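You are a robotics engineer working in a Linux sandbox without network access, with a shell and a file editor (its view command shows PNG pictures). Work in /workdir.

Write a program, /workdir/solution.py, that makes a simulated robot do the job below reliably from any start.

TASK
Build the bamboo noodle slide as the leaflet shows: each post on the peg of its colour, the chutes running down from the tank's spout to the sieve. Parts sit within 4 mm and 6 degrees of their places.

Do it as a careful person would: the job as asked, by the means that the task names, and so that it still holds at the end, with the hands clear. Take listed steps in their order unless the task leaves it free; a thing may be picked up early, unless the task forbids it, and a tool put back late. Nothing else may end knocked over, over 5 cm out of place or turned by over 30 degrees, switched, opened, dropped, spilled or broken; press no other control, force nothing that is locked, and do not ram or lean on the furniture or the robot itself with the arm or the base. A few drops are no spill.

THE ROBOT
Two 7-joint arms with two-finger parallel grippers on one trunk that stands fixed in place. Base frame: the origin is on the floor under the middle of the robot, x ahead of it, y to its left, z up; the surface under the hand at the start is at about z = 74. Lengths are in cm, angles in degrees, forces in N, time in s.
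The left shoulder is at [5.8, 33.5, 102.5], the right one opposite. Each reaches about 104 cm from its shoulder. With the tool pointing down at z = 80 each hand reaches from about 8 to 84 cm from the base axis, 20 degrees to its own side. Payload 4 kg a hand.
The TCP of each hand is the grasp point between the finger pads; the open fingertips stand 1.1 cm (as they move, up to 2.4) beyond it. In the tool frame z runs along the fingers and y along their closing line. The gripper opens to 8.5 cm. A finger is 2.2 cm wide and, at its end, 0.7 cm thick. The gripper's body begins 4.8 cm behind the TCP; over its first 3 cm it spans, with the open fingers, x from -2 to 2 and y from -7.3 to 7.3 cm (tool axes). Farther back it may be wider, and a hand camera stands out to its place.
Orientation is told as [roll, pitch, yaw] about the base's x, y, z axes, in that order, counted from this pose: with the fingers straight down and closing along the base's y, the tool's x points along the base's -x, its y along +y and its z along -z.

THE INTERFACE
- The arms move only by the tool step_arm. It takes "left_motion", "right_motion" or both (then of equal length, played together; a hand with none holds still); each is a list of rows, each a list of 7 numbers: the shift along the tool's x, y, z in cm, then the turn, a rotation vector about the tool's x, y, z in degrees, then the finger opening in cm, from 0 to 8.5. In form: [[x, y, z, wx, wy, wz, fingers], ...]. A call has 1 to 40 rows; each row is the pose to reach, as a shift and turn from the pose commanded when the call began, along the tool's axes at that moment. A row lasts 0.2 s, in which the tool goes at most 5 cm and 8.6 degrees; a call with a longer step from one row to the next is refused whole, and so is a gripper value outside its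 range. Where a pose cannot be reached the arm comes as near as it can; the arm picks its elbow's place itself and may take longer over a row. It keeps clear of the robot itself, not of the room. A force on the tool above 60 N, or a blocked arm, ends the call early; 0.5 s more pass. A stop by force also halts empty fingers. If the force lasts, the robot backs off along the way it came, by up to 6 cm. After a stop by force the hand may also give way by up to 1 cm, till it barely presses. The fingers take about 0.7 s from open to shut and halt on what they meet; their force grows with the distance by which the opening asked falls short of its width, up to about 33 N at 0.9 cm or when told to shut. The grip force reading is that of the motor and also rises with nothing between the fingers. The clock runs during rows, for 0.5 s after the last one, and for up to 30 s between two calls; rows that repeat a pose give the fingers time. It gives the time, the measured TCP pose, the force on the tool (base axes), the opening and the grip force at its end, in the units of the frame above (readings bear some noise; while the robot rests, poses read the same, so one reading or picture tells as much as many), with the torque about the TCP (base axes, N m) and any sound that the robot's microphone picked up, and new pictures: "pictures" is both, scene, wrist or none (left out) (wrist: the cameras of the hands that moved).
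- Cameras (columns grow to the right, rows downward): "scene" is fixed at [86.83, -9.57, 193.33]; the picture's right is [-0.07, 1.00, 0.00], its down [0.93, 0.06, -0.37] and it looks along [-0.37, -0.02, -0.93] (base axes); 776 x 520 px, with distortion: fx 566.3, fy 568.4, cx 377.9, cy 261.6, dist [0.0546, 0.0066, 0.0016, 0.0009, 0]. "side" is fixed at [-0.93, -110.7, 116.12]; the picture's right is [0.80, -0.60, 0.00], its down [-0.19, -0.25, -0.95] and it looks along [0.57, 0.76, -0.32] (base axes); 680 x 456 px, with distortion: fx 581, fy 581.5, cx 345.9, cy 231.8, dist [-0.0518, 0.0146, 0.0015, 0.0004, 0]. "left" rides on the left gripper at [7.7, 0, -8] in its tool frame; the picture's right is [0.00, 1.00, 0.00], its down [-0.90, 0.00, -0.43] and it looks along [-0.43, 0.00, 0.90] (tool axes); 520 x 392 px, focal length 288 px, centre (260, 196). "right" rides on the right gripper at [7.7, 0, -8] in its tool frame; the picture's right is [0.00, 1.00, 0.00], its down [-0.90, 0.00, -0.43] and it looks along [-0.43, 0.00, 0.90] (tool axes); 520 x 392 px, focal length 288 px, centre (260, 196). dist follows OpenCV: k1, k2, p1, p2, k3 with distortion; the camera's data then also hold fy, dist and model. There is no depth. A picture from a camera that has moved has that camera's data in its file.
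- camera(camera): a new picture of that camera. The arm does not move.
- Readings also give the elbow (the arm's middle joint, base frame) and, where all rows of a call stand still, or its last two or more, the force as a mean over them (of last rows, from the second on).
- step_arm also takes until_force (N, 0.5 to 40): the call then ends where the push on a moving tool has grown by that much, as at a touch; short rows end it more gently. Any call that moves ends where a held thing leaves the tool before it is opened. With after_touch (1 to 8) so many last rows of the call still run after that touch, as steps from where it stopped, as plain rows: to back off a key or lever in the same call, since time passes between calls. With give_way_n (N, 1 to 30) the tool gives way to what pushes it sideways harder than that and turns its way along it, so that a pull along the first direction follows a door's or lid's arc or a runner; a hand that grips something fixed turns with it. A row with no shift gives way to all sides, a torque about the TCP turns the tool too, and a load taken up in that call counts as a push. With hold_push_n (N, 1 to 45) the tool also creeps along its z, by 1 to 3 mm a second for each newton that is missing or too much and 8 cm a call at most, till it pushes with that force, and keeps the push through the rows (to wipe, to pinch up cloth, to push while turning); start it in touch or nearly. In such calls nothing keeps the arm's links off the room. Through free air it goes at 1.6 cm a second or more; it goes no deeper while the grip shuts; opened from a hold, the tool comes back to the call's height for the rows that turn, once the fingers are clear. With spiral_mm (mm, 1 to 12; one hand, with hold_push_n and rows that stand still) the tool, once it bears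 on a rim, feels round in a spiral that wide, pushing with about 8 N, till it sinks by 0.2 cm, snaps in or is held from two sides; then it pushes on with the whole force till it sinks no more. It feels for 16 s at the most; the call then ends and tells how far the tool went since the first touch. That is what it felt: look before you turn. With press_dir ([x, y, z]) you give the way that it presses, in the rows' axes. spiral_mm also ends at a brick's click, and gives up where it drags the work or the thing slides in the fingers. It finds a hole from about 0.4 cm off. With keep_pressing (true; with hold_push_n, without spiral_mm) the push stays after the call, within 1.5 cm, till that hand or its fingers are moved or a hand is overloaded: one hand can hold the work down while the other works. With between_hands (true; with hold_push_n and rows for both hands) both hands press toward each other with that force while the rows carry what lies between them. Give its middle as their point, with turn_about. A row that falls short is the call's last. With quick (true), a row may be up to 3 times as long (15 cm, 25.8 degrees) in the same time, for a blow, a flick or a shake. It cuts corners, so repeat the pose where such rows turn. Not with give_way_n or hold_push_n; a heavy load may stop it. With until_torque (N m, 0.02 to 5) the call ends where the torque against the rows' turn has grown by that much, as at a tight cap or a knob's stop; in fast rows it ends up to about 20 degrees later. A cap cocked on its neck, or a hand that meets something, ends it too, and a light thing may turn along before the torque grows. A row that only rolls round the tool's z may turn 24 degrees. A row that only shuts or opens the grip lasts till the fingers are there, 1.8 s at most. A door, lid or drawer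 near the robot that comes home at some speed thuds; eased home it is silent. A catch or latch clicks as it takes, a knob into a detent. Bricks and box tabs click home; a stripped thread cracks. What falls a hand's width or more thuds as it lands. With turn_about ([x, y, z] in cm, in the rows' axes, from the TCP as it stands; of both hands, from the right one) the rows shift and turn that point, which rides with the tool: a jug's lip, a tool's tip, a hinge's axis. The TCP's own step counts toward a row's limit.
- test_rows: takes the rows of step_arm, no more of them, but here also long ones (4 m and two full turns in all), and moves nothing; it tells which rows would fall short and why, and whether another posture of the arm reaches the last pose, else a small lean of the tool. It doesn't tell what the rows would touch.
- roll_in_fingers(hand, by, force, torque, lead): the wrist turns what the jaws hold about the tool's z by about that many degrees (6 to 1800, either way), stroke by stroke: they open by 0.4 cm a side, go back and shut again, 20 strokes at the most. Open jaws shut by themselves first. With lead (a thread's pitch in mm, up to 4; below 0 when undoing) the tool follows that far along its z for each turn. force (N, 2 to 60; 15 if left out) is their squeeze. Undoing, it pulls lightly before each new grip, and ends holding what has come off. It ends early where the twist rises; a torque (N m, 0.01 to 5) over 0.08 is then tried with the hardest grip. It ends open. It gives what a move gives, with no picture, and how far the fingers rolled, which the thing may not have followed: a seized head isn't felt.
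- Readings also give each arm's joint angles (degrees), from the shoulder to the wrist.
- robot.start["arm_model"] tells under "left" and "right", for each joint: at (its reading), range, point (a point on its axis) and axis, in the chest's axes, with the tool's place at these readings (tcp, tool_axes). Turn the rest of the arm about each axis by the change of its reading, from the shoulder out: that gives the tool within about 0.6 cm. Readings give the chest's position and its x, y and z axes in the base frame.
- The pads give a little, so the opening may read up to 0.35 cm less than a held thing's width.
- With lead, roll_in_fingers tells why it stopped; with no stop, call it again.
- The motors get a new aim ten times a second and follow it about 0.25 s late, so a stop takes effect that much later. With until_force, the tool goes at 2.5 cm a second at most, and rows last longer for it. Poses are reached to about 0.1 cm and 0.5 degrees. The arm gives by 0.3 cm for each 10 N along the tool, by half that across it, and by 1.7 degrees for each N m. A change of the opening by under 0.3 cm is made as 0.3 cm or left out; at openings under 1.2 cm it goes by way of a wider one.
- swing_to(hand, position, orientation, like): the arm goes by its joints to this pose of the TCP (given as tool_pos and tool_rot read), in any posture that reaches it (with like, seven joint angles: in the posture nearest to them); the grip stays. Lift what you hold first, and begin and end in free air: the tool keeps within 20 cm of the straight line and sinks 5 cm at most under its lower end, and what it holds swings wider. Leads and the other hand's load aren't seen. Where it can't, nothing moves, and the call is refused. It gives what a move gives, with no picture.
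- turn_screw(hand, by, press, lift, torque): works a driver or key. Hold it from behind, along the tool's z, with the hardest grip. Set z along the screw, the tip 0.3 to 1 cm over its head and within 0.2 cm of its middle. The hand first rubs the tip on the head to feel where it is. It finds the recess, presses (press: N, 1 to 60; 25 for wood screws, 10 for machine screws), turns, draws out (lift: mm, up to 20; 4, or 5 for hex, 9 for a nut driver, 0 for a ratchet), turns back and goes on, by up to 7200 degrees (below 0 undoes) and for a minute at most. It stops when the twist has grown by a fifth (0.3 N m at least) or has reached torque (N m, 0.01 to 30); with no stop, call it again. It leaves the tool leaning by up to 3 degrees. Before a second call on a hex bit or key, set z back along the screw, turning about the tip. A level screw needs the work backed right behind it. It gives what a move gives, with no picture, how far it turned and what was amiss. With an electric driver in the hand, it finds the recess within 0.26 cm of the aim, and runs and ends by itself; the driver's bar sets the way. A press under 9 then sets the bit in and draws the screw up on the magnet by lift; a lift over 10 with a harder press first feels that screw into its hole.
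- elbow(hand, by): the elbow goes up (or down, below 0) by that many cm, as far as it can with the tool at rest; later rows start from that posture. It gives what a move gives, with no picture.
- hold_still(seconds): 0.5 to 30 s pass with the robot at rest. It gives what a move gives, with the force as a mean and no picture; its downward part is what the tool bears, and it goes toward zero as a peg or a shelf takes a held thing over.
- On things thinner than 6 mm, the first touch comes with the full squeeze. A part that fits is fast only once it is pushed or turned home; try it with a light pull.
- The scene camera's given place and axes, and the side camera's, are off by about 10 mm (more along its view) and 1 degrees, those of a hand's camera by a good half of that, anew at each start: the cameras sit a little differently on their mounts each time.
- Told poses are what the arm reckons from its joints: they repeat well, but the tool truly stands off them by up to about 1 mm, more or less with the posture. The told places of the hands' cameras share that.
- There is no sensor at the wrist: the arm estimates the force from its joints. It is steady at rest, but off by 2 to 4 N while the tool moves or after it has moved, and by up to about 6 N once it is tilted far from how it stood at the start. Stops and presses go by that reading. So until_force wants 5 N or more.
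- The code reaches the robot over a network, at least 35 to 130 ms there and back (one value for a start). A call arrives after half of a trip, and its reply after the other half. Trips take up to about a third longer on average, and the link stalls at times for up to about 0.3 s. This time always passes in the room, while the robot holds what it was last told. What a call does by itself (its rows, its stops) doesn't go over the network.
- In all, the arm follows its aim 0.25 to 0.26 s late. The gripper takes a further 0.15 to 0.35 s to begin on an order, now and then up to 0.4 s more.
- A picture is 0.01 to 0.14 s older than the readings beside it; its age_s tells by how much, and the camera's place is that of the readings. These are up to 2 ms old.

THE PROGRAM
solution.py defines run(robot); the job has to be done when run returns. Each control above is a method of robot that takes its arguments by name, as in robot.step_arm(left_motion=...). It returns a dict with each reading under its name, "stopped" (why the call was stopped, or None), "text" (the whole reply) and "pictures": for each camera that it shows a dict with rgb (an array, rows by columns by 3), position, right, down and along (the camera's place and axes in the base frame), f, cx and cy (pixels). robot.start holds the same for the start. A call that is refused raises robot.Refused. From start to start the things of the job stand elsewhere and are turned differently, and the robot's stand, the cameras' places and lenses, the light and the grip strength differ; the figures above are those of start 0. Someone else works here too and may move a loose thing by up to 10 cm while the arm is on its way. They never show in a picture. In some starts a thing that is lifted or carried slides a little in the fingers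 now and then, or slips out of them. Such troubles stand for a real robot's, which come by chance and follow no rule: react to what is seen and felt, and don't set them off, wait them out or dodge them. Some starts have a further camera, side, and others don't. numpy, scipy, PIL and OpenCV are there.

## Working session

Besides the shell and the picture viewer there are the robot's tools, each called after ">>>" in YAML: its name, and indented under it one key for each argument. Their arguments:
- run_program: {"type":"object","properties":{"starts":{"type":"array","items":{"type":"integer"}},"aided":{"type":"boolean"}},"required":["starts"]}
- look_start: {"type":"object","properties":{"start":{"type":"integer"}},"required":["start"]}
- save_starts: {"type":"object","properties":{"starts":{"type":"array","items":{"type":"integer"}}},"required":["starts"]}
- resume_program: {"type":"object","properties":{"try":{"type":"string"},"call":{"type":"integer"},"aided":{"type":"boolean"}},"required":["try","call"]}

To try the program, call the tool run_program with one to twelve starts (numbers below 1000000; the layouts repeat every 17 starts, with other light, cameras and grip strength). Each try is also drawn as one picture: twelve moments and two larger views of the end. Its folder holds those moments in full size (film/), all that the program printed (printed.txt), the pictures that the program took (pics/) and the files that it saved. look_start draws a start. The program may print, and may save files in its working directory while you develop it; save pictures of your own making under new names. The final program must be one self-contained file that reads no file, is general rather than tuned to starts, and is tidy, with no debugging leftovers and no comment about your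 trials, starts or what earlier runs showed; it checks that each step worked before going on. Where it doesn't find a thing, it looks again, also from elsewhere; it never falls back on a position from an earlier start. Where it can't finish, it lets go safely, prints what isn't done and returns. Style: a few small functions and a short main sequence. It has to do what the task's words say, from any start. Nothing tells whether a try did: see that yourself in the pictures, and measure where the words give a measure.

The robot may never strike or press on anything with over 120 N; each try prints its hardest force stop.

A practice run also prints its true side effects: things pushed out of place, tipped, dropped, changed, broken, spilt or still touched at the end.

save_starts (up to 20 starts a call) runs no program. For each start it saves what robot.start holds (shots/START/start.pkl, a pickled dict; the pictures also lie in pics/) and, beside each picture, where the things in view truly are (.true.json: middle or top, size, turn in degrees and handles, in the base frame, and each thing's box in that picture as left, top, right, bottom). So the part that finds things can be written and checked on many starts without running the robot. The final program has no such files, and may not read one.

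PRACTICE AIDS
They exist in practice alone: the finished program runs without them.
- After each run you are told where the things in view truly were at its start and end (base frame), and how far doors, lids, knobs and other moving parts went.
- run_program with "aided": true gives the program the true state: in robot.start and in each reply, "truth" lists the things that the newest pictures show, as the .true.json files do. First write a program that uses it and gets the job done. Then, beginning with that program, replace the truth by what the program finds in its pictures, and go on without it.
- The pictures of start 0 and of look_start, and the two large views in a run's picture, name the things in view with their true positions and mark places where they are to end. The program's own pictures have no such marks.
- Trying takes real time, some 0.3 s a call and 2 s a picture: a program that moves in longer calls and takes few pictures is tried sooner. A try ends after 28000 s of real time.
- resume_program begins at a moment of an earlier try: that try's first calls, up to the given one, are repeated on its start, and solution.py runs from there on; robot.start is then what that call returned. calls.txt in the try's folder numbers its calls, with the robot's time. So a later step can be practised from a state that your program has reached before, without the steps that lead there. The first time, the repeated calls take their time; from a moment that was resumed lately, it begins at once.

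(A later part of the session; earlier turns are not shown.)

```bash
cd /workdir; cat src/a_geometry.py src/b_parts.py
```

```text
"""Builds the bamboo noodle slide of the leaflet.

The hand cameras are calibrated on the base, every part is found by fitting its model to the pictures, and each
part is measured again before it is gripped, in the fingers, and once it is in its place. Units: cm, degrees, N.
"""
import itertools
from collections import Counter, namedtuple
from contextlib import suppress
from functools import cached_property, lru_cache, partial
from operator import itemgetter

import cv2
import numpy as np
from numpy.linalg import inv, norm
from scipy import ndimage
from scipy.optimize import least_squares
from scipy.spatial import cKDTree
from scipy.spatial.transform import Rotation

# ---------------------------------------------------------------- frames

UP = np.array([0.0, 0.0, 1.0])
SAME = np.eye(4)


def frame(rotation=np.eye(3), place=(0, 0, 0)):
    T = np.eye(4)
    T[:3, :3], T[:3, 3] = rotation, place
    return T


def shift(x=0.0, y=0.0, z=0.0):
    return frame(place=(x, y, z))


def turn(x=0.0, y=0.0, z=0.0):
    """A turn given as a rotation vector."""
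    return frame(cv2.Rodrigues(np.radians([x, y, z], dtype=float))[0])


def turn_of(T):
    return Rotation.from_matrix(T[:3, :3]).as_rotvec(degrees=True)


def moved(T, points):
    return np.asarray(points, float) @ T[:3, :3].T + T[:3, 3]


def unit(v):
    return v / np.maximum(norm(v, axis=-1, keepdims=True), 1e-9)


def angle(a, b):
    return np.degrees(np.arccos(np.clip(unit(np.asarray(a, float)) @ unit(np.asarray(b, float)), -1, 1)))


def heading(v):
    return np.degrees(np.arctan2(v[1], v[0]))


def nudged(T, step, about=(0, 0, 0)):
    """T shifted by step[:3] and turned by step[3:] (outer axes) about one of its own points."""
    pivot = moved(T, about)
    return shift(*(pivot + step[:3])) @ turn(*step[3:]) @ shift(*-pivot) @ T


def spaced(length, step):
    """Fractions of a length, evenly spread about a step apart."""
    count = max(1, int(np.ceil(length / step)))
    return (np.arange(count) + 0.5) / count


# ---------------------------------------------------------------- solids

GREEN, PALE, WOOD, BOARD, COPPER, BROWN, RED, YELLOW, BLUE, WHITE, GREY, BLACK, CHINA, EDGE = range(1, 15)
FACE = 16  # added to a paint to tell two neighbouring faces of one colour apart


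class Box:
    def __init__(self, T, size, paint):
        self.T, self.back, self.half, self.paints = T, inv(T), np.array(size) / 2, [paint]
        self.centre, self.radius = T[:3, 3], norm(self.half)

    def hit(self, eye, rays):
        """Depth and paint where rays (in the solid's frame) first meet it."""
        rays = np.where(np.abs(rays) < 1e-9, 1e-9, rays)
        middle, reach = -eye / rays, self.half / np.abs(rays)
        enter, leave = (middle - reach).max(1), (middle + reach).min(1)
        return np.where((enter < leave) & (enter > 0), enter, np.inf), np.full(len(rays), self.paints[0])

    def edges(self, eye, step):
        """Points on the lines that may show as edges from the eye, and the lines' directions."""
        points, along = [], []
        for axis, a, b in itertools.product(range(3), (-1, 1), (-1, 1)):
            s = 2 * spaced(2 * self.half[axis], step) - 1
            points.append(np.roll(np.c_[s, a + 0 * s, b + 0 * s], axis, 1) * self.half)
            along.append(np.tile(np.eye(3)[axis], (len(s), 1)))
        return np.vstack(points), np.vstack(along)

    def skin(self, step):
        grid = np.meshgrid(*[np.linspace(-1, 1, int(2 * h / step) + 2) for h in self.half])
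        points = np.stack(grid, -1).reshape(-1, 3)
        return points[np.abs(points).max(1) == 1] * self.half


class Lathe:
    """A profile of (radius, height, paint of the next stretch) spun about z; a half one keeps only x > 0.

    The profile runs outward along the bottom, up the outside and inward along the top.
    """

    def __init__(self, T, profile, half=False):
        self.T, self.back, self.is_half = T, inv(T), half
        self.corners = np.array([p[:2] for p in profile], float)
        self.paints = np.array([p[2] for p in profile[:-1]])
        self.start, self.run = self.corners[:-1], np.diff(self.corners, axis=0)
        self.a, self.b = unit(self.run)[:, 1], -unit(self.run)[:, 0]
        self.c = self.a * self.start[:, 0] + self.b * self.start[:, 1]
        middle = (self.corners[:, 1].min() + self.corners[:, 1].max()) / 2
        self.centre, self.radius = moved(T, (0, 0, middle)), norm(self.corners - (0, middle), axis=1).max()

    def hit(self, eye, rays):
        a, b, (x, y, z) = self.a, self.b, rays.T[:, :, None]
        k = self.c - b * eye[2]
        A = a * a * (x * x + y * y) - (b * z) ** 2
        B = a * a * (eye[0] * x + eye[1] * y) + k * b * z
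        C = a * a * (eye[0] ** 2 + eye[1] ** 2) - k * k
        with np.errstate(all="ignore"):
            t = np.where(a == 0, k / np.minimum(b * z, -1e-9), (-B - np.sign(a) * np.sqrt(B * B - A * C)) / A)
            r = np.hypot(eye[0] + t * x, eye[1] + t * y) - self.start[:, 0]
            h = eye[2] + t * z - self.start[:, 1]
            s = (r * self.run[:, 0] + h * self.run[:, 1]) / (self.run ** 2).sum(1)
            good = (t > 0) & (s >= 0) & (s <= 1) & (np.abs(a * r + b * h) < 1e-3)
            if self.is_half:
                good &= eye[0] + t * x > 0
        t = np.where(good, t, np.inf)
        return t.min(1), self.paints[t.argmin(1)]

    def circle(self, r, z, step):
        w = 2 * np.pi * spaced(2 * np.pi * r, step)
        return np.c_[r * np.cos(w), r * np.sin(w), z + 0 * w], np.c_[-np.sin(w), np.cos(w), 0 * w]

    def edges(self, eye, step):
        lines = [self.circle(r, z, step) for r, z in np.unique(self.corners, axis=0) if r > 0]
        for start, run, a, b, c in zip(self.start, self.run, self.a, self.b, self.c):
            lean, reach = c - b * eye[2], a * np.hypot(eye[0], eye[1])
            for side in (-1, 1) if abs(lean) < abs(reach) else ():
                w = np.arctan2(eye[1], eye[0]) + side * np.arccos(lean / reach)
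                plane = np.array([[np.cos(w), np.sin(w), 0], [0, 0, 1]])
                s = spaced(norm(run), step)[:, None]
                lines.append(((start + s * run) @ plane, unit(run @ plane) + 0 * s))
        points, along = (np.vstack(column) for column in zip(*lines))
        keep = (points[:, 0] > 0) | (not self.is_half)
        return points[keep], along[keep]

    def skin(self, step):
        rings = [start + s * run for start, run in zip(self.start, self.run)
                 for s in np.linspace(0, 1, int(norm(run) / step) + 2)[:-1]] + [self.corners[-1]]
        points = np.vstack([self.circle(r, z, step)[0] for r, z in rings])
        return points[(points[:, 0] > 0) | (not self.is_half)]


class Shape:
    """Solids joined rigidly; it rests at certain tilts, spins change nothing and lookalike turns change little."""

    def __init__(self, name, solids, rests=((0, 0),), spins=(SAME,), grips=(), lookalikes=(), step=0.4):
        self.name, self.solids, self.spins, self.grips = name, solids, np.array(spins), grips
        self.lookalikes, self.paints = lookalikes, list({p % FACE for s in solids for p in s.paints} - {BLACK})
        self.skin = np.vstack([moved(s.T, s.skin(step)) for s in solids])
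        self.centre = (self.skin.min(0) + self.skin.max(0)) / 2
        self.radius = norm(self.skin - self.centre, axis=1).max() + 0.1
        self.rests = [self.grounded(turn(*tilt)) for tilt in rests]
        self.is_round = len(spins) > 2

    def grounded(self, T):
        """The pose T moved so that the shape stands on the origin."""
        return shift(*-moved(T, self.centre)[:2], -moved(T, self.skin)[:, 2].min()) @ T


class Thing:
    """A shape at a pose."""

    def __init__(self, shape, T):
        self.shape, self.T = shape, T

    @property
    def centre(self):
        return moved(self.T, self.shape.centre)

    @property
    def skin(self):
        return moved(self.T, self.shape.skin)

    def after(self, change):
        return Thing(self.shape, change @ self.T)

    def edges(self, eye, step):
        points, along = [], []
        for solid in self.shape.solids:
            T = self.T @ solid.T
            own_points, own_along = solid.edges((eye - T[:3, 3]) @ T[:3, :3], step)
            points.append(moved(T, own_points))
            along.append(own_along @ T[:3, :3].T)
        return np.vstack(points), np.vstack(along)


def passing(eye, rays, ball):
    """Which rays pass through the ball that holds a shape or solid."""
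    to = ball.centre - eye
    return np.flatnonzero(to @ to - (rays @ to) ** 2 < ball.radius ** 2)


def cast(things, eye, rays):
    """Depth, paint and index of the thing that each unit ray meets first (inf, 0, -1 where it meets none)."""
    depth, paint, owner = np.full(len(rays), np.inf), np.zeros(len(rays), int), np.full(len(rays), -1)
    for index, thing in enumerate(things):
        own_eye, own_rays = (eye - thing.T[:3, 3]) @ thing.T[:3, :3], rays @ thing.T[:3, :3]
        near = passing(own_eye, own_rays, thing.shape)
        for solid in thing.shape.solids if len(near) else ():
            some = near[passing(own_eye, own_rays[near], solid)]
            if len(some):
                t, p = solid.hit(moved(solid.back, own_eye), own_rays[some] @ solid.T[:3, :3])
                first = t < depth[some]
                depth[some[first]], paint[some[first]], owner[some[first]] = t[first], p[first], index
    return depth, paint, owner


# ---------------------------------------------------------------- the kit

TABLE_TOP, BASE_TOP, TRAY_TOP = 74.0, 1.6, 0.8
FINGERS_DOWN = turn(y=180)
SPINS = [turn(z=a) for a in range(0, 360, 15)]
PEGS = {RED: [(9.08, -9.08), (-1.92, -9.08)], YELLOW: [(10.5, 6.43), (10.5, -4.57)],
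        BLUE: [(-5.02, 8.24), (5.98, 8.24)], WHITE: [(-12.23, 10.84), (-12.23, 5.64)]}
POST_HEIGHTS = {RED: 4.0, YELLOW: 7.8, BLUE: 11.6, WHITE: 15.0}
CUP_RINGS, TUB_RING = [(-3.82, 0.63), (3.98, -0.37)], (-9.23, -7.57)
SPOUT_HEIGHT = 3.42

Grip = namedtuple("Grip", "T width opening cost firm")


def fingertips(width):
    """How far the fingertips stand beyond the TCP at an opening."""
    return 1.1 + 5.75 * (np.sqrt(1 - ((width / 2 - 0.57) / 5.75) ** 2) - 0.765)


def grips(contact, width, bites, tilts=(0, 15, 30, 45, 60), flips=(0,), gap=0.9, cost=0.0, firm=True):
    """Tool poses that close along the y of a contact frame, from above it or tilted about that y.

    A bite is how far the fingertips reach past the contact. Grips that aren't firm serve only to set a part down.
    """
    return [Grip(contact @ turn(y=tilt) @ turn(z=flip) @ FINGERS_DOWN @ shift(z=bite - fingertips(width)), width,
                 min(width + 2 * gap * share, 8.5), cost + rank + (tilt / 25) ** 2 + 3 * (1 - share), firm)
            for (rank, bite), tilt, flip, share
            in itertools.product(enumerate(bites), sorted({*tilts, *-np.array(tilts)}), flips, (1, 0.5))]


def make_base():
    solids = [Box(shift(z=BASE_TOP / 2), (31.45, 26.25, BASE_TOP), BOARD)]
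    for paint, places in PEGS.items():
        for place in places:
            T = shift(*place, BASE_TOP + 0.01)
            solids.append(Lathe(T, [(1.8, 0, paint), (1.25, 0)]))
            solids.append(Lathe(T, [(0.6, 0, PALE), (0.6, 1.55, PALE), (0.44, 1.8, PALE + FACE), (0, 1.8)]))
    for place, r in [(CUP_RINGS[0], 2.5), (CUP_RINGS[1], 2.5), (TUB_RING, 4.99)]:
        profile = [(r + 0.34, 0, BROWN), (r + 0.34, 0.27, BROWN), (r, 0.27, BROWN), (r, 0)]
        solids.append(Lathe(shift(*place, BASE_TOP), profile))
    return Shape("base", solids, step=0.5)


def make_post(name, band):
    h = POST_HEIGHTS[band]
    profile = [(0, 1.9, BLACK), (0.68, 1.9, BLACK), (0.68, 0, GREEN), (1.19, 0, GREEN), (1.19, 0.5, band),
               (1.24, 0.5, band), (1.24, 1.7, band), (1.19, 1.7, GREEN), (1.19, h, PALE), (0.6, h, PALE + FACE),
               (0.6, h + 0.76, PALE + FACE), (0.45, h + 1, PALE), (0, h + 1)]
    high = grips(shift(z=max(h - 1.8, 2.6)), 2.38, (1.7, 0.8))
    low = [grip for z in 1.9 + (h - 2) * spaced(h - 2, 3) for grip in
           grips(shift(z=z), 2.38, (0.3,), (30, 45, 60), cost=3)]
    lying = [grip for z in h * spaced(h, 1.4) for grip in
             grips(shift(z=z) @ turn(y=90), 2.38, (0.7, 0.3), (0, 25), (0, 180), cost=abs(z / h - 0.5) * 6, firm=False)]
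    return Shape(name, [Lathe(SAME, profile)], [(0, 0), (0, 90)], SPINS, high + low + lying)


def make_chute():
    axis = shift(z=4.27) @ turn(y=4)
    pipe = [(0, -9.5, PALE), (2.1, -9.5, GREEN), (2.1, 9.5, PALE), (1.74, 9.5, PALE + FACE),
            (1.74, -9.1, PALE + FACE), (0, -9.1)]
    solids = [Lathe(axis @ turn(y=90), pipe, half=True), Box(axis @ shift(x=-9.3), (0.4, 3.48, 0.01), PALE)]
    solids += [Box(axis @ shift(y=y), (19, 0.36, 0.01), PALE) for y in (-1.92, 1.92)]
    for x, h in ((-5.5, 2.8), (5.5, 2.05)):
        profile = [(0, 1.3, BLACK), (0.68, 1.3, BLACK), (0.68, 0, GREEN), (1.23, 0, GREEN), (1.23, h, GREEN), (0, h)]
        solids.append(Lathe(shift(x), profile))
    across = [grip for flip in (0, 180) for x, cost in ((-1.6, 0), (-4, 1.5), (4, 3))
              for grip in grips(turn(z=flip) @ shift(x, 0, 4.1), 4.16, (1.5,), (0, 15, 30, 45), gap=0.8, cost=cost)]
    end = grips(axis @ shift(x=-9.3) @ turn(z=90), 0.4, (0.8,), (0, 35, 42), (0, 180), cost=3, firm=False)
    legs = [grip for x, roll in itertools.product((-5.5, 5.5), (79, -79, 130, -130)) for grip in
            grips(shift(x, 0, 0.9) @ turn(x=roll) @ turn(z=90), 2.46, (0.6,), (0,), (0, 180), cost=3, firm=False)]
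    return Shape("chute", solids, [(0, 0), (79, 0), (-79, 0), (180, 0)], grips=across + end + legs,
                 lookalikes=[turn(z=180)])


def make_tank():
    body = [(0, 1.8, GREEN), (2.87, 1.8, GREEN), (2.87, 8, PALE), (2.44, 8, PALE + FACE), (2.44, 2.6, PALE + FACE),
            (0, 2.6)]
    boss = [(0.98, 2.6, COPPER), (0.98, 4.5, COPPER), (0.64, 4.5, BLACK), (0.64, 2.9, BLACK), (0, 2.9)]
    solids = [Lathe(SAME, body), Lathe(shift(z=SPOUT_HEIGHT) @ turn(y=90), boss),
              Box(shift(z=1.62), (2.4, 7.6, 0.36), PALE)]
    solids += [Lathe(shift(y=y), [(0, 0, GREEN), (1.26, 0, GREEN), (1.26, 1.5)]) for y in (-2.6, 2.6)]
    round_about = [grip for spin in SPINS for grip in grips(spin @ shift(z=6.3), 5.78, (1.3, 0.3), (0, 20, 35, 50))]
    toppled = [grip for spin in SPINS for tilt, z in ((85, 5.3), (135, 3.2)) for grip in
               grips(spin @ shift(z=z) @ turn(y=tilt), 5.78, (0.8,), (0,), (0, 180), firm=False)]
    return Shape("tank", solids, [(0, 0), (0, -83), (78, 0), (-78, 0), (180, 0)], grips=round_about + toppled,
                 lookalikes=[turn(z=a) for a in (30, -30, 60, -60, 90, 180)])


def make_lid():
    profile = [(0, 0, PALE), (2.3, 0, PALE), (2.3, 0.6, PALE), (2.9, 0.6, PALE), (2.9, 1.1, PALE), (0.89, 1.1, BROWN),
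               (0.89, 2.58, BROWN), (0, 2.58)]
    knob = grips(shift(z=2.1), 1.78, (0.65, 0.3), (0, 15, 30))
    disc = grips(shift(z=0.85), 5.8, (0.4, 0.1), (0, 15, 30, 45), cost=4)
    toppled = [grip for tilt in (90, 160) for grip in
               grips(shift(z=0.85) @ turn(y=tilt), 5.8, (0.4, 0), (0,), (0, 180), firm=False)]
    return Shape("lid", [Lathe(SAME, profile)], [(0, 0), (0, 38), (0, 145), (0, 180)], SPINS, knob + disc + toppled)


def make_spout():
    profile = [(0, -1, BLACK), (0.38, -1, BLACK), (0.38, -2.6, PALE), (0.48, -2.6, PALE), (0.6, -2.42, PALE),
               (0.6, 2.42, PALE), (0.48, 2.6, PALE), (0.38, 2.6, BLACK), (0.38, 1, BLACK), (0, 1)]
    spins = [spin @ end for spin in SPINS[::2] for end in (SAME, turn(y=180))]
    near_end = [grip for tilt, bites in ((0, (0.38, 0.25)), (15, (0.12,)))
                for grip in grips(shift(z=1.2) @ turn(y=90), 1.2, bites, (tilt,))]
    lengthwise = grips(turn(y=90) @ turn(z=90), 5.2, (0.25, -0.1), (0, 15), cost=3, firm=False)
    return Shape("spout", [Lathe(SAME, profile)], [(0, 90)], spins, near_end + lengthwise)


def make_cup():
    profile = [(0, 0, WHITE), (2.26, 0, CHINA), (2.82, 4.55, WHITE), (2.49, 4.55, CHINA), (1.98, 0.5, CHINA), (0, 0.5)]
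    outside = grips(shift(z=3.6), 5.56, (1.2, 0.3))
    wall = grips(shift(0, 2.6, 4.1) @ turn(x=-7), 0.35, (1.2,), (0, 15), (0, 180), gap=0.6, cost=4)
    toppled = [grip for tilt in (83, 132) for grip in
               grips(shift(z=2.2) @ turn(y=tilt), 5.3, (0.6,), (0,), (0, 180), firm=False)]
    return Shape("cup", [Lathe(SAME, profile)], [(0, 0), (0, 83), (0, 180)], SPINS, outside + wall + toppled)


def make_tub():
    profile = [(0, 0, WOOD), (4.66, 0, WOOD + FACE), (5.01, 4.1, WOOD), (4.38, 4.1, WOOD + FACE), (4.1, 0.7, WOOD),
               (0, 0.7)]
    wall = grips(shift(0, 4.55, 3.1) @ turn(x=-4.7), 0.93, (1.4,), (0, 15, 30), (0, 180))
    return Shape("tub", [Lathe(SAME, profile)], [(0, 0), (180, 0)], SPINS, wall)


def make_sieve():
    profile = [(0, 0, WOOD), (3.1, 0, WOOD), (4.1, 2.38, PALE), (4.78, 2.38, PALE), (4.78, 3.13, PALE),
               (3.84, 3.13, WOOD), (2.8, 0.4, WOOD), (0, 0.4)]
    flange = grips(shift(0, 4.28, 2.8), 1.05, (0.17,), (0, 15), (0, 180), gap=0.7)
    return Shape("sieve", [Lathe(SAME, profile)], [(0, 0), (180, 0)], SPINS, flange)


def make_tray(name, size, studs=()):
    solids = [Box(shift(z=TRAY_TOP / 2), (*size, TRAY_TOP), BROWN)]
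    solids += [Box(shift(x, y, TRAY_TOP + h / 2), (long, wide, h), BROWN) for x, y, long, wide, h in studs]
    return Shape(name, solids, step=0.5)


def make_gripper(width):
    """The fingers and palm as their own camera sees them, a little enlarged."""
    def link(a, b, thick, wide):
        a, b = np.array(a), np.array(b)
        return shift(0, *(a + b) / 2) @ turn(x=-heading((b - a)[::-1])), (wide, thick, norm(b - a) + thick * 0.6)

    y, tip = width / 2, fingertips(width)
    bend = np.arccos((y - 0.57) / 5.75) - np.radians(56.8)
    finger = [(shift(0, y + 0.7, tip - 1.8), (2.6, 1.6, 4.0)), (shift(0, y + 1.55, tip - 4.8), (3.3, 3.2, 2.4)),
              link((1.32, -7.75), (y + 0.75, tip - 4.45), 1.6, 4.2),
              link((y + 2.4, tip - 5.1), (3.06 + 3.17 * np.cos(bend), -8.35 + 3.17 * np.sin(bend)), 1.7, 3.1)]
    boxes = [Box(side @ T, size, BLACK) for T, size in finger for side in (SAME, turn(z=180))]
    return Shape("gripper", boxes + [Box(shift(z=-7.7), (4.3, 7.8, 6.2), BLACK)], step=4)


BASE, CHUTE, TANK, LID, SPOUT = make_base(), make_chute(), make_tank(), make_lid(), make_spout()
CUP, TUB, SIEVE = make_cup(), make_tub(), make_sieve()
POSTS = {band: make_post(f"{name} post", band)
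         for name, band in (("white", WHITE), ("blue", BLUE), ("yellow", YELLOW), ("red", RED))}
STUDS = [(x, y, 0.8, 0.8, 1.1) for x in (5, 11.8) for y in (-9.3, -3.1, 3.1, 9.3)]
TRAYS = [make_tray("post tray", (30, 25), STUDS + [(-11.9, y, 2.5, 0.5, 0.8) for y in (5.3, 8.9)]),
         make_tray("chute tray", (30, 26))]
PAGE = turn(y=30)
LEAFLET = Shape("leaflet", [Box(PAGE @ shift(0.1, 0, 15.6), (0.2, 42, 30), WHITE)], step=0.7)

# A step puts a shape at a pose on the base. It goes in along a way for a depth; its anchors are the points of
# earlier steps' parts that carry it, and it follows them by a share of their offset.
Step = namedtuple("Step", "shape T depth anchors way share", defaults=((), -UP, 1))


def leaflet_steps():
    """The steps in the leaflet's order."""
    def add(*fields):
        steps.append(Step(*fields))
        return len(steps) - 1

    def stand(band):
        return [(add(POSTS[band], shift(*peg, BASE_TOP), 1.8), (0, 0, POST_HEIGHTS[band] + 0.8)) for peg in PEGS[band]]

    def bridge(shape, band, tops, yaw):
        T = shift(*np.mean(PEGS[band], axis=0), BASE_TOP + POST_HEIGHTS[band]) @ turn(z=yaw)
        return add(shape, T, 1.0, tops)

    steps = []
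    tub = add(TUB, shift(*TUB_RING, BASE_TOP), 0.3)
    for ring in CUP_RINGS:
        add(CUP, shift(*ring, BASE_TOP), 0.3)
    add(SIEVE, steps[tub].T @ shift(z=1.78), 2.4, [(tub, (0, 0, 4.1))], -UP, 0.5)
    red, yellow = stand(RED), stand(YELLOW)
    bridge(CHUTE, RED, red, 180)
    bridge(CHUTE, YELLOW, yellow, -90)
    blue, white = stand(BLUE), stand(WHITE)
    bridge(CHUTE, BLUE, blue, 0)
    tank = bridge(TANK, WHITE, white, 0)
    add(LID, steps[tank].T @ shift(z=7.4), 0.6, [(tank, (0, 0, 8))])
    add(SPOUT, steps[tank].T @ shift(5.6, 0, SPOUT_HEIGHT) @ turn(y=90), 1.5,
        [(tank, (x, 0, SPOUT_HEIGHT)) for x in (3, 4.5)], (-1, 0, 0))
    return steps


STEPS = leaflet_steps()
```

```bash
cd /workdir; cat src/c_sight.py src/d_arm.py
```

```text
# ---------------------------------------------------------------- pictures

# For each paint: hue, saturation, spread along and across the hue, log brightness and its spread, contrast with
# the surroundings and its spread, and how common the paint is.
COLOURS = np.array([
    (76, 0.43, 0.10, 0.060, 4.50, 0.45, -0.05, 0.35, 1.0),
    (46, 0.28, 0.07, 0.022, 5.10, 0.45, 0.25, 0.35, 1.0),
    (34, 0.38, 0.08, 0.022, 4.85, 0.40, 0.00, 0.25, 1.0),
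    (24, 0.41, 0.06, 0.018, 5.20, 0.22, 0.00, 0.12, 3.0),
    (23, 0.60, 0.08, 0.035, 4.70, 0.40, 0.10, 0.35, 0.3),
    (22, 0.26, 0.08, 0.020, 4.65, 0.30, -0.20, 0.30, 3.0),
    (5, 0.56, 0.08, 0.040, 4.90, 0.45, 0.00, 0.30, 0.3),
    (45, 0.60, 0.08, 0.028, 4.90, 0.45, 0.10, 0.30, 0.3),
    (226, 0.40, 0.12, 0.050, 4.70, 0.50, -0.10, 0.35, 0.3),
    (30, 0.03, 0.05, 0.025, 5.25, 0.35, 0.35, 0.25, 1.0),
    (30, 0.01, 0.05, 0.030, 4.95, 0.30, 0.00, 0.12, 3.0),
    (30, 0.05, 0.12, 0.060, 3.70, 0.55, -0.20, 0.45, 2.0)])
CELL, BORDER = 0.5, 50
gripper_of = lru_cache(64)(make_gripper)


def features(rgb):
    """Two opponent colour axes, log brightness and contrast for each pixel."""
    r, g, b = np.moveaxis(rgb, -1, 0)
    top = rgb.max(-1) + 8
    around = cv2.medianBlur(np.clip(top[::2, ::2], 0, 255).astype("u1"), 15)
    around = cv2.resize(around, top.shape[::-1]).astype("f4")
    return (r - (g + b) / 2) / top, 0.866 * (g - b) / top, np.log(top), np.log(top / around)


def paint_odds(rgb):
    """How likely each paint is at each pixel, from 0 to 255."""
    a, b, light, contrast = features(rgb)
    odds = [np.full_like(a, 2e-3)]
    for hue, saturation, along, across, bright, bright_by, lift, lift_by, share in COLOURS.astype("f4"):
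        cos, sin = np.cos(np.radians(hue)), np.sin(np.radians(hue))
        off = (((a * cos + b * sin - saturation) / along) ** 2 + ((b * cos - a * sin) / across) ** 2
               + ((light - bright) / bright_by) ** 2 + ((contrast - lift) / lift_by) ** 2)
        odds.append(share / (along * across * bright_by * lift_by) * (1 + off / 8) ** -6)
    odds = np.array(odds) / sum(odds)
    odds[WOOD] += 0.4 * odds[PALE]
    odds[PALE] += 0.8 * odds[WHITE] * (light > 5.45)
    slope = np.hypot(*np.gradient(light)) + np.hypot(*np.gradient(a)) + np.hypot(*np.gradient(b))
    edge = cv2.dilate(slope ** 4 / (slope ** 4 + 0.04 ** 4), np.ones((3, 3)))
    return (255 * np.array([*odds, odds[WHITE] + odds[GREY], edge]).clip(0, 1)).astype("u1")


def grey_of(pictures):
    """The colour that grey has in a camera's pictures."""
    pixels = np.vstack([rgb[::4, ::4].reshape(-1, 3) for rgb in pictures]).astype(float)
    pixels = pixels[(pixels.min(1) > 85) & (pixels.max(1) < 245)]
    tints, grey = pixels / pixels.mean(1, keepdims=True), np.ones(3)
    for reach in (0.16, 0.12, 0.08, 0.08):
        grey = np.median(tints[norm(tints - grey, axis=1) < reach], axis=0)
    return grey


class View:
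    """A picture from a hand's camera."""

    def __init__(self, hand, picture):
        axes = Rotation.from_matrix(np.c_[picture["right"], picture["down"], picture["along"]])
        self.hand, self.told, self.raw = hand, frame(axes.as_matrix(), picture["position"]), picture["rgb"]
        self.focal, self.middle = picture["f"], np.array([picture["cx"], picture["cy"]]) - 0.5
        self.size = np.array(self.raw.shape[1::-1])
        self.gripper = Thing(gripper_of(round(min(hand.read("gripper_width"), 8.5), 1)), hand.pose)

    @property
    def T(self):
        return self.told @ self.hand.mount

    @cached_property
    def rgb(self):
        return cv2.GaussianBlur((self.raw / self.hand.grey).astype("f4"), (0, 0), 0.7)

    @cached_property
    def odds(self):
        return paint_odds(self.rgb)

    def project(self, points):
        """Pixels and depths of points; those behind the camera land outside the picture."""
        own = (points - self.T[:3, 3]) @ self.T[:3, :3]
        depth = np.maximum(own[..., 2:], 1e-3)
        return own[..., :2] / depth * self.focal + self.middle, depth[..., 0]

    def inside(self, spots, margin=2):
        return ((spots > margin) & (spots < self.size - 1 - margin)).all(-1)

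    def rays(self, spots):
        return unit(np.c_[(spots - self.middle) / self.focal, np.ones(len(spots))]) @ self.T[:3, :3].T

    def cast(self, things, spots):
        """What the pixels should show; the camera's own gripper is the last owner."""
        return cast([*things, self.gripper], self.T[:3, 3], self.rays(spots))

    def chance(self, paints, spots):
        column, row = np.moveaxis(np.clip(np.rint(spots), 0, self.size - 1).astype(int), -1, 0)
        return self.odds[paints % FACE, row, column] / 255

    def flattened(self, image, plane, cells, beyond=0):
        """An image of this view laid on a grid of cells along a frame's x (rows) and y (columns)."""
        lens = np.array([[self.focal, 0, self.middle[0]], [0, self.focal, self.middle[1]], [0, 0, 1]])
        warp = lens @ (inv(self.T) @ plane)[:3, [1, 0, 3]] * (CELL, CELL, 1)
        return cv2.warpPerspective(image, warp, cells[::-1], borderValue=beyond,
                                   flags=cv2.WARP_INVERSE_MAP | cv2.INTER_NEAREST)

    def faces(self, thing):
        spot, depth = self.project(thing.centre)
        return depth > 2 and self.inside(spot, -0.7 * self.focal * thing.shape.radius / depth)


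# ---------------------------------------------------------------- fitting a model to pictures

Outline = namedtuple("Outline", "view points along paints worth")
TRIALS = np.random.default_rng(0).normal(size=(400, 6)) * np.linspace(0, 1, 400)[:, None] ** 0.3


def across(view, points, along):
    """The pixels of edge points and the edges' normals there."""
    spots = view.project(points)[0]
    return spots, unit(view.project(points + 0.01 * along)[0] - spots) @ [[0, -1], [1, 0]]


def outline(view, things, others):
    """The edges of things that a view should show, with the paints on their two sides."""
    eye = view.T[:3, 3]
    ranges = [norm(t.centre - eye) for t in things]
    edges = [t.edges(eye, (3 + t.shape.radius / 6) * np.clip(far / 28, 0.4, 1) * far / view.focal)
             for t, far in zip(things, ranges)]
    points, along = (np.vstack(column) for column in zip(*edges))
    seen = view.inside(view.project(points)[0], 4)
    points, along = points[seen], along[seen]
    spots, normals = across(view, points, along)
    sides = view.cast([*things, *others], np.vstack([spots - 0.2 * normals, spots + 0.2 * normals]))
    depth, paint, owner = (values.reshape(2, -1) for values in sides)
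    keep = ((paint[0] != paint[1]) | (owner[0] != owner[1])) & (owner < len(things) + len(others)).all(0)
    keep &= (depth.min(0) > norm(points - eye, axis=1) - 0.6) & ((owner >= 0) & (owner < len(things))).any(0)
    paints, normals = paint[:, keep] % FACE, normals[keep]
    alike = ((normals @ normals[::5].T) ** 16).sum(1) / (len(normals) / 5 + 1)
    worth = np.where(paints[0] == paints[1], 0.5, 1) * (0.3 / np.maximum(alike, 0.12)) ** 0.8
    return Outline(view, points[keep], along[keep], paints, worth)


def crossings(line, spots, normals, reach):
    """For each edge point: the three offsets along its normal that look most like that edge, and how much so."""
    offsets = np.arange(-reach - 1, reach + 1.1, 0.5)
    probe = spots[:, None] + offsets[:, None] * normals[:, None]
    beside = 1.2 * (normals @ [[0, -1], [1, 0]])[:, None]
    rgb = sum(cv2.remap(line.view.rgb, (probe + k * beside).astype("f4"), None, cv2.INTER_CUBIC,
                        borderMode=cv2.BORDER_REPLICATE) for k in (-1, 0, 1)) / 3
    slope = norm(rgb[:, 2:] - rgb[:, :-2], axis=2)
    before, here, after, probe = slope[:, :-2], slope[:, 1:-1], slope[:, 2:], probe[:, 2:-2]
    likeness = ((here >= before) & (here > after)) * here ** 2 / (here ** 2 + 8 ** 2)
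    for sign, own, other in ((-1, *line.paints), (1, *line.paints[::-1])):
        chance = line.view.chance(np.where(own > 0, own, other)[:, None], probe + sign * 1.6 * normals[:, None])
        likeness = likeness * (0.3 + 0.7 * np.sqrt(np.where(own[:, None] > 0, chance, 1 - chance)))
    exact = offsets[2:-2] + 0.25 * (before - after) / np.minimum(before - 2 * here + after, -1e-6)
    best = np.argsort(-likeness, axis=1)[:, :3]
    return np.take_along_axis(exact, best, 1), np.take_along_axis(likeness, best, 1)


def evidence_of(line, change, axes, reach):
    """How the edge points' offsets follow a small motion along and about the axes, and where their edges may be."""
    view, points = line.view, moved(change, line.points)
    spots, normals = across(view, points, line.along @ change[:3, :3].T)
    depth = view.project(points)[1][:, None]
    pull = np.c_[normals * view.focal, -((spots - view.middle) * normals).sum(1)] / depth @ view.T[:3, :3].T
    gain = np.c_[pull @ axes[:3, :3], np.radians(np.cross(points - axes[:3, 3], pull)) @ axes[:3, :3]]
    pixels = int(np.clip(2.5 * np.percentile(norm(gain * reach, axis=1), 80), 3, 40))
    return gain, *crossings(line, spots, normals, pixels), line.worth


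def agreement(gain, offsets, likeness, step, blur):
    """How well each edge candidate agrees with a motion."""
    return likeness * np.exp(-0.5 * ((offsets - (step @ gain.T)[..., None]) / blur) ** 2)


def fit(things, views, others, spread, axes=None):
    """The motion that lays the things' edges on those in the views, and the share of edges that then match.

    The spread says how far the things may be off, along and about the axes (the room's, at their centre).
    """
    axes = shift(*things[0].centre) if axes is None else axes
    spread, total, change, match = np.array(spread, float), np.zeros(6), SAME, 0.0
    for stage in range(3):
        if stage < 2:
            placed, drawn = [thing.after(change) for thing in things], change
            lines = [outline(view, shown, others) for view in views if (shown := list(filter(view.faces, placed)))]
            lines = [line for line in lines if len(line.points) > 5]
            if sum(len(line.points) for line in lines) < 15:
                return SAME, 0.0
        here = change @ axes
        found = [evidence_of(line, change @ inv(drawn), here, spread * (1, 0.2, 0)[stage]) for line in lines]
        gain, offsets, likeness, worth = (np.concatenate(column) for column in zip(*found))
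        step, blur = np.zeros(6), (2.5, 1.5, 0.8)[stage]
        if stage == 0:
            few = slice(None, None, len(gain) // 300 + 1)
            blur = max(1.5, 0.35 * np.median(norm(gain * spread, axis=1)))
            scores = agreement(gain[few], offsets[few], likeness[few], TRIALS * spread, blur).max(2) @ worth[few]
            step = TRIALS[np.argmax(scores * (1 - 0.01 * (TRIALS ** 2).sum(1)))] * spread
        for blur in np.geomspace(blur, 0.8, 8):
            fits = agreement(gain, offsets, likeness, step, blur) + 1e-9
            target = (fits * offsets).sum(1) / fits.sum(1)
            weight = worth * fits.sum(1) / (fits.sum(1) + 0.15) / max(blur, 1.5) ** 2
            step = np.linalg.solve((gain.T * weight) @ gain + np.diag(spread ** -2),
                                   gain.T @ (weight * target) - total / spread ** 2)
        total += step
        change = here @ shift(*step[:3]) @ turn(*step[3:]) @ inv(axes)
        match = np.average(agreement(gain, offsets, likeness, step, 1.0).max(1), weights=worth)
    return change, match


def colour_match(thing, views, others):
    """How well the pixels that a thing should cover have its colours; small patches count almost as large ones."""
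    sums, counts = np.full(FACE, 1.5), np.full(FACE, 4.0)
    for view in filter(lambda view: view.faces(thing), views):
        spots = view.project(thing.skin[::len(thing.shape.skin) // 400 + 1])[0]
        spots = 0.92 * spots + 0.08 * spots.mean(0)
        spots = spots[view.inside(spots)]
        _, paint, owner = view.cast([thing, *others], spots)
        paint, spots = paint[owner == 0] % FACE, spots[owner == 0]
        sums += np.bincount(paint, np.sqrt(view.chance(paint, spots)), FACE)
        counts += np.bincount(paint, minlength=FACE)
    return np.average((sums / counts)[thing.shape.paints], weights=counts[thing.shape.paints] ** 0.25)


# ---------------------------------------------------------------- searching the table


@lru_cache
def template(shape, rest):
    """Groups of points that show from above on a resting shape, each with its paint and its weight."""
    thing, rng, seen = Thing(shape, shape.rests[rest]), np.random.default_rng(1), []
    aims = thing.centre + rng.uniform(-1, 1, (5, 4000, 3)) * (shape.radius + 1.5)
    eyes = thing.centre + 90 * unit(np.array([(0, 0, 2), (1, 0, 2), (-1, 0, 2), (0, 1, 2), (0, -1, 2)]))
    for eye, rays in zip(eyes, unit(aims - eyes[:, None])):
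        depth, paint, _ = cast([thing], eye, rays)
        seen.append(np.c_[eye + rays * np.minimum(depth, 200)[:, None], paint % FACE][paint % FACE % BLACK > 0])
    seen = rng.permutation(np.vstack(seen))
    counts = np.bincount(seen[:, 3].astype(int))
    groups = [(paint, seen[seen[:, 3] == paint][:50, :3], counts[paint] ** 0.3 / (counts ** 0.3).sum())
              for paint in np.flatnonzero(counts)]
    rims = rng.permutation(thing.edges(eyes[0], 0.3)[0])
    rims = rims[cast([thing], eyes[0], unit(rims - eyes[0]))[0] > norm(rims - eyes[0], axis=1) - 0.2][:50]
    gap = cKDTree(thing.skin[:, :2]).query(aims[0, :, :2])[0]
    around = np.c_[aims[0, (gap > 0.7) & (gap < 1.5), :2][:40], np.full(40, np.median(rims[:, 2]))]
    return groups + [(EDGE, rims, 0.6), (EDGE, around, -0.3), (counts.argmax(), around, -0.3)]


class Evidence:
    """How much of each paint the views show at the points of a grid, where known things leave them open."""

    def __init__(self, views, known, low, high):
        self.corner = np.array(low) - BORDER * CELL
        self.cells = tuple(((np.array(high) - low) / CELL).astype(int) + 2 * BORDER)
        self.views, self.floors, self.layers = views, [], {}
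        for view in views:
            spots = np.stack(np.meshgrid(*[np.arange(1, n, 3.0) for n in view.size]), -1)
            depth, _, owner = view.cast(known, spots.reshape(-1, 2))
            height = view.T[2, 3] + view.rays(spots.reshape(-1, 2))[:, 2] * np.minimum(depth, 500)
            covers = np.array([bool(thing.shape.grips) for thing in known] + [True, False])
            floor = np.where(covers[owner], 999, np.where(owner < 0, 0, height)).reshape(spots.shape[:2])
            self.floors.append(cv2.resize(cv2.dilate(floor.astype("f4"), np.ones((2, 2))), tuple(view.size),
                                          interpolation=cv2.INTER_NEAREST))

    def layer(self, paint, z):
        """The mean chance of a paint at a height; paint 0 gives which views see each point."""
        if (paint, z) not in self.layers:
            grid = shift(*self.corner, z), self.cells
            if paint == 0:
                layer = np.array([v.flattened(f, *grid, 999) < z + 1.5 for v, f in zip(self.views, self.floors)])
            else:
                shown = np.sqrt(np.array([v.flattened(v.odds[paint], *grid) for v in self.views], "f4") / 255)
                layer = (shown * self.layer(0, z)).sum(0) / (self.layer(0, z).sum(0, dtype="f4") + 0.3)
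            self.layers[paint, z] = layer
        return self.layers[paint, z]

    def table(self):
        """The near right and far left corners of the grey top."""
        grey = self.layer(CHINA, TABLE_TOP)[BORDER:-BORDER, BORDER:-BORDER] > 0.6
        right, left = np.flatnonzero(grey[28:96].mean(0) > 0.5)[[0, -1]]
        near = np.argmax(grey[:, right:left].mean(1) > 0.5)
        return self.corner + CELL * (BORDER + np.array([(near, right), (len(grey), left)]))

    def candidates(self, shape, rest, height, count):
        """The poses in which a shape resting at a height best explains the colours."""
        upright = shape.is_round and abs(shape.rests[rest][2, 2]) > 0.99
        yaws = 360 * spaced(360, 360 if upright else min(15, 60 / shape.radius))
        rows, columns = np.array(self.cells) - 2 * BORDER
        scores = np.zeros((len(yaws), rows, columns), "f4")
        for (paint, points, weight), (score, yaw) in itertools.product(template(shape, rest), zip(scores, yaws)):
            cells = np.rint(moved(shift(z=height) @ turn(z=yaw), points) / CELL).astype(int) + (BORDER, BORDER, 0)
            total = np.zeros_like(score)
            for row, column, level in cells:
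                total += self.layer(paint, level * CELL)[row:row + rows, column:column + columns]
            score += weight / len(points) * total
        peaks = np.argwhere(scores == ndimage.maximum_filter(scores, (3, 7, 7), mode=("wrap", "nearest", "nearest")))
        peaks = peaks[np.argsort(-scores[tuple(peaks.T)])[:count]]
        return [shift(*self.corner + CELL * (peak[1:] + BORDER), height) @ turn(z=yaws[peak[0]]) @ shape.rests[rest]
                for peak in peaks]


# ---------------------------------------------------------------- arms

SIDES = {"left": 1, "right": -1}
UPPER_ARM, FOREARM, WRIST_TO_TCP = 42.08, 31.44, 30.95
JOINT_LIMITS = np.array([175, 126, 175, 145, 175, 117, 175])
JOINT_SIGNS = {"left": np.array([-1, 1, 1, 1, 1, 1, 1]), "right": np.array([1, 1, -1, 1, -1, 1, -1])}
WIDE_OPEN = 8.5


class Trouble(Exception):
    """A step did not go as it should."""


def shoulder(side):
    return np.array([6, 33.5 * SIDES[side], 102.5])


def posture(side, poses):
    """For tool poses: the joint angles with the elbow up, the reach to spare, and the elbow's and wrist's places."""
    wrist = poses[:, :3, 3] - WRIST_TO_TCP * poses[:, :3, 2] - shoulder(side)
    span, n = norm(wrist, axis=1, keepdims=True), unit(wrist)
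    along = np.minimum((UPPER_ARM ** 2 - FOREARM ** 2 + span ** 2) / (2 * span), UPPER_ARM - 0.01)
    elbow = along * n + np.sqrt(UPPER_ARM ** 2 - along ** 2) * unit(UP - n * n[:, 2:])
    u, f, hinge = unit(elbow), unit(wrist - elbow), unit(np.cross(UP, n))
    N = np.stack([np.cross(hinge, f), hinge, f], 1) @ poses[:, :3, :3]
    joints = [np.arctan2(n[:, 1], n[:, 0]), np.arcsin((np.cross(UP, u) * hinge).sum(1)), 0 * n[:, 0],
              np.arccos((u * f).sum(1).clip(-1, 1)), np.arctan2(N[:, 1, 2], N[:, 0, 2]),
              np.arccos(N[:, 2, 2].clip(-1, 1)), np.arctan2(-N[:, 2, 1], N[:, 2, 0])]
    return (np.degrees(joints).T * JOINT_SIGNS[side], UPPER_ARM + FOREARM - span[:, 0],
            elbow + shoulder(side), wrist + shoulder(side))


def slack(side, poses):
    """How far tool poses keep from the arm's limits, a straight wrist and the robot's body, roughly in degrees."""
    joints, spare, _, wrist = posture(side, np.reshape(poses, (-1, 4, 4)))
    to_limits = ((JOINT_LIMITS - np.abs(joints)) * (1, 1, 1, 1, 0.4, 1, 0.5)).min(1)
    to_body = np.hypot(wrist[:, 0] - 6, np.maximum(wrist[:, 1] * SIDES[side], 0)) - 15
    least = np.min([to_limits, 6 * spare, 2 * (joints[:, 5] - 12), 4 * to_body], axis=0)
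    return least.reshape(np.shape(poses)[:-2])


def course_of(side, T, roll=None):
    """A tool pose as place, lean and yaw; the yaw is counted on past a full turn as the last joint's roll is."""
    lean = unit(np.cross(-UP, T[:3, 2])) * angle(-UP, T[:3, 2])
    yaw = heading(-(turn(*-lean) @ T)[:3, 0])
    joints, _, _, wrist = posture(side, T[None])
    rough = heading(wrist[0] - shoulder(side)) + 180 - SIDES[side] * (joints[0, 6] if roll is None else roll)
    return np.r_[T[:3, 3], lean[:2], yaw + 360 * np.round((rough - yaw) / 360)]


def poses_of(courses):
    flat = np.reshape(courses, (-1, 6))
    turns = (Rotation.from_rotvec(flat[:, 3:] * (1, 1, 0), degrees=True)
             * Rotation.from_rotvec(flat[:, 3:] * (0, 0, 1), degrees=True))
    poses = np.tile(SAME, (len(flat), 1, 1))
    poses[:, :3, :3], poses[:, :3, 3] = turns.as_matrix(), flat[:, :3]
    return (poses @ FINGERS_DOWN).reshape(*np.shape(courses)[:-1], 4, 4)


def paced(courses, pace):
    """The poses of rows that follow courses at so many cm a row at the most, easing in and out."""
    gaps = np.diff(courses, axis=0)
    rows = np.r_[0, np.cumsum(np.maximum(norm(gaps[:, :3], axis=1) / pace, norm(gaps[:, 3:], axis=1) / 8) + 1e-6)]
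    count = int(np.ceil(rows[-1])) + 2 if rows[-1] > 0.5 else 1
    speed = np.minimum(np.minimum(np.arange(count), np.arange(count)[::-1]) + 1, 3)
    at = rows[-1] * np.cumsum(speed) / speed.sum()
    return poses_of(np.transpose([np.interp(at, rows, column) for column in np.transpose(courses)]))


class Hand:
    """One arm: its last reading, its camera's true mounting and what it holds (in the tool's frame)."""

    def __init__(self, robot, side):
        self.robot, self.side, self.reading, self.opening = robot, side, robot.start, WIDE_OPEN
        self.mount, self.grey, self.load, self.grip = SAME, np.ones(3), None, None

    def read(self, name):
        return self.reading[f"{self.side}_{name}"]

    @property
    def pose(self):
        turned = Rotation.from_euler("xyz", self.read("tool_rot"), degrees=True).as_matrix()
        return frame(turned, self.read("tool_pos")) @ FINGERS_DOWN

    @property
    def course(self):
        return course_of(self.side, self.pose, self.read("joint angles")[6])

    @property
    def carried(self):
        return Thing(self.load.shape, self.pose @ self.load.T)

    @property
    def holds(self):
        return max(self.grip.width - 0.6, 0.1) < self.read("gripper_width") < self.grip.width + 0.45

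    def pose_for(self, goal):
        """The tool pose that has the load at a goal and is turned least from the present one."""
        return min(goal @ self.load.shape.spins @ inv(self.load.T), key=lambda T: norm(turn_of(inv(self.pose) @ T)))

    def play(self, poses, openings=None, **options):
        """Runs through the poses; tells why the arm stopped early, if it did."""
        openings = np.full(len(poses), self.opening) if openings is None else openings
        for first in range(0, len(poses), 40):
            steps = inv(self.pose) @ poses[first:first + 40]
            rows = [[*step[:3, 3].tolist(), *turn_of(step).tolist(), float(opening)]
                    for step, opening in zip(steps, openings[first:])]
            self.reading = self.robot.step_arm(**{f"{self.side}_motion": rows}, **options)
            self.opening = rows[-1][-1]
            if self.reading["stopped"]:
                return self.reading["stopped"]
        return None

    def go(self, T, pace=2.0, **options):
        """Goes straight to a pose nearby."""
        start, end = self.course, course_of(self.side, T)
        end[5] += 360 * np.round((start[5] - end[5]) / 360)
        return self.play(paced([start, end], pace), **options)

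    def set_fingers(self, opening):
        self.play([self.pose], [opening])

    def raise_elbow(self):
        """Brings the elbow back up if it has swung aside."""
        if norm(posture(self.side, self.pose[None])[2][0] - self.read("elbow")) > 11:
            self.reading = self.robot.elbow(hand=self.side, by=30)

    def look(self):
        return View(self, self.robot.camera(camera=self.side)["pictures"][self.side])
```

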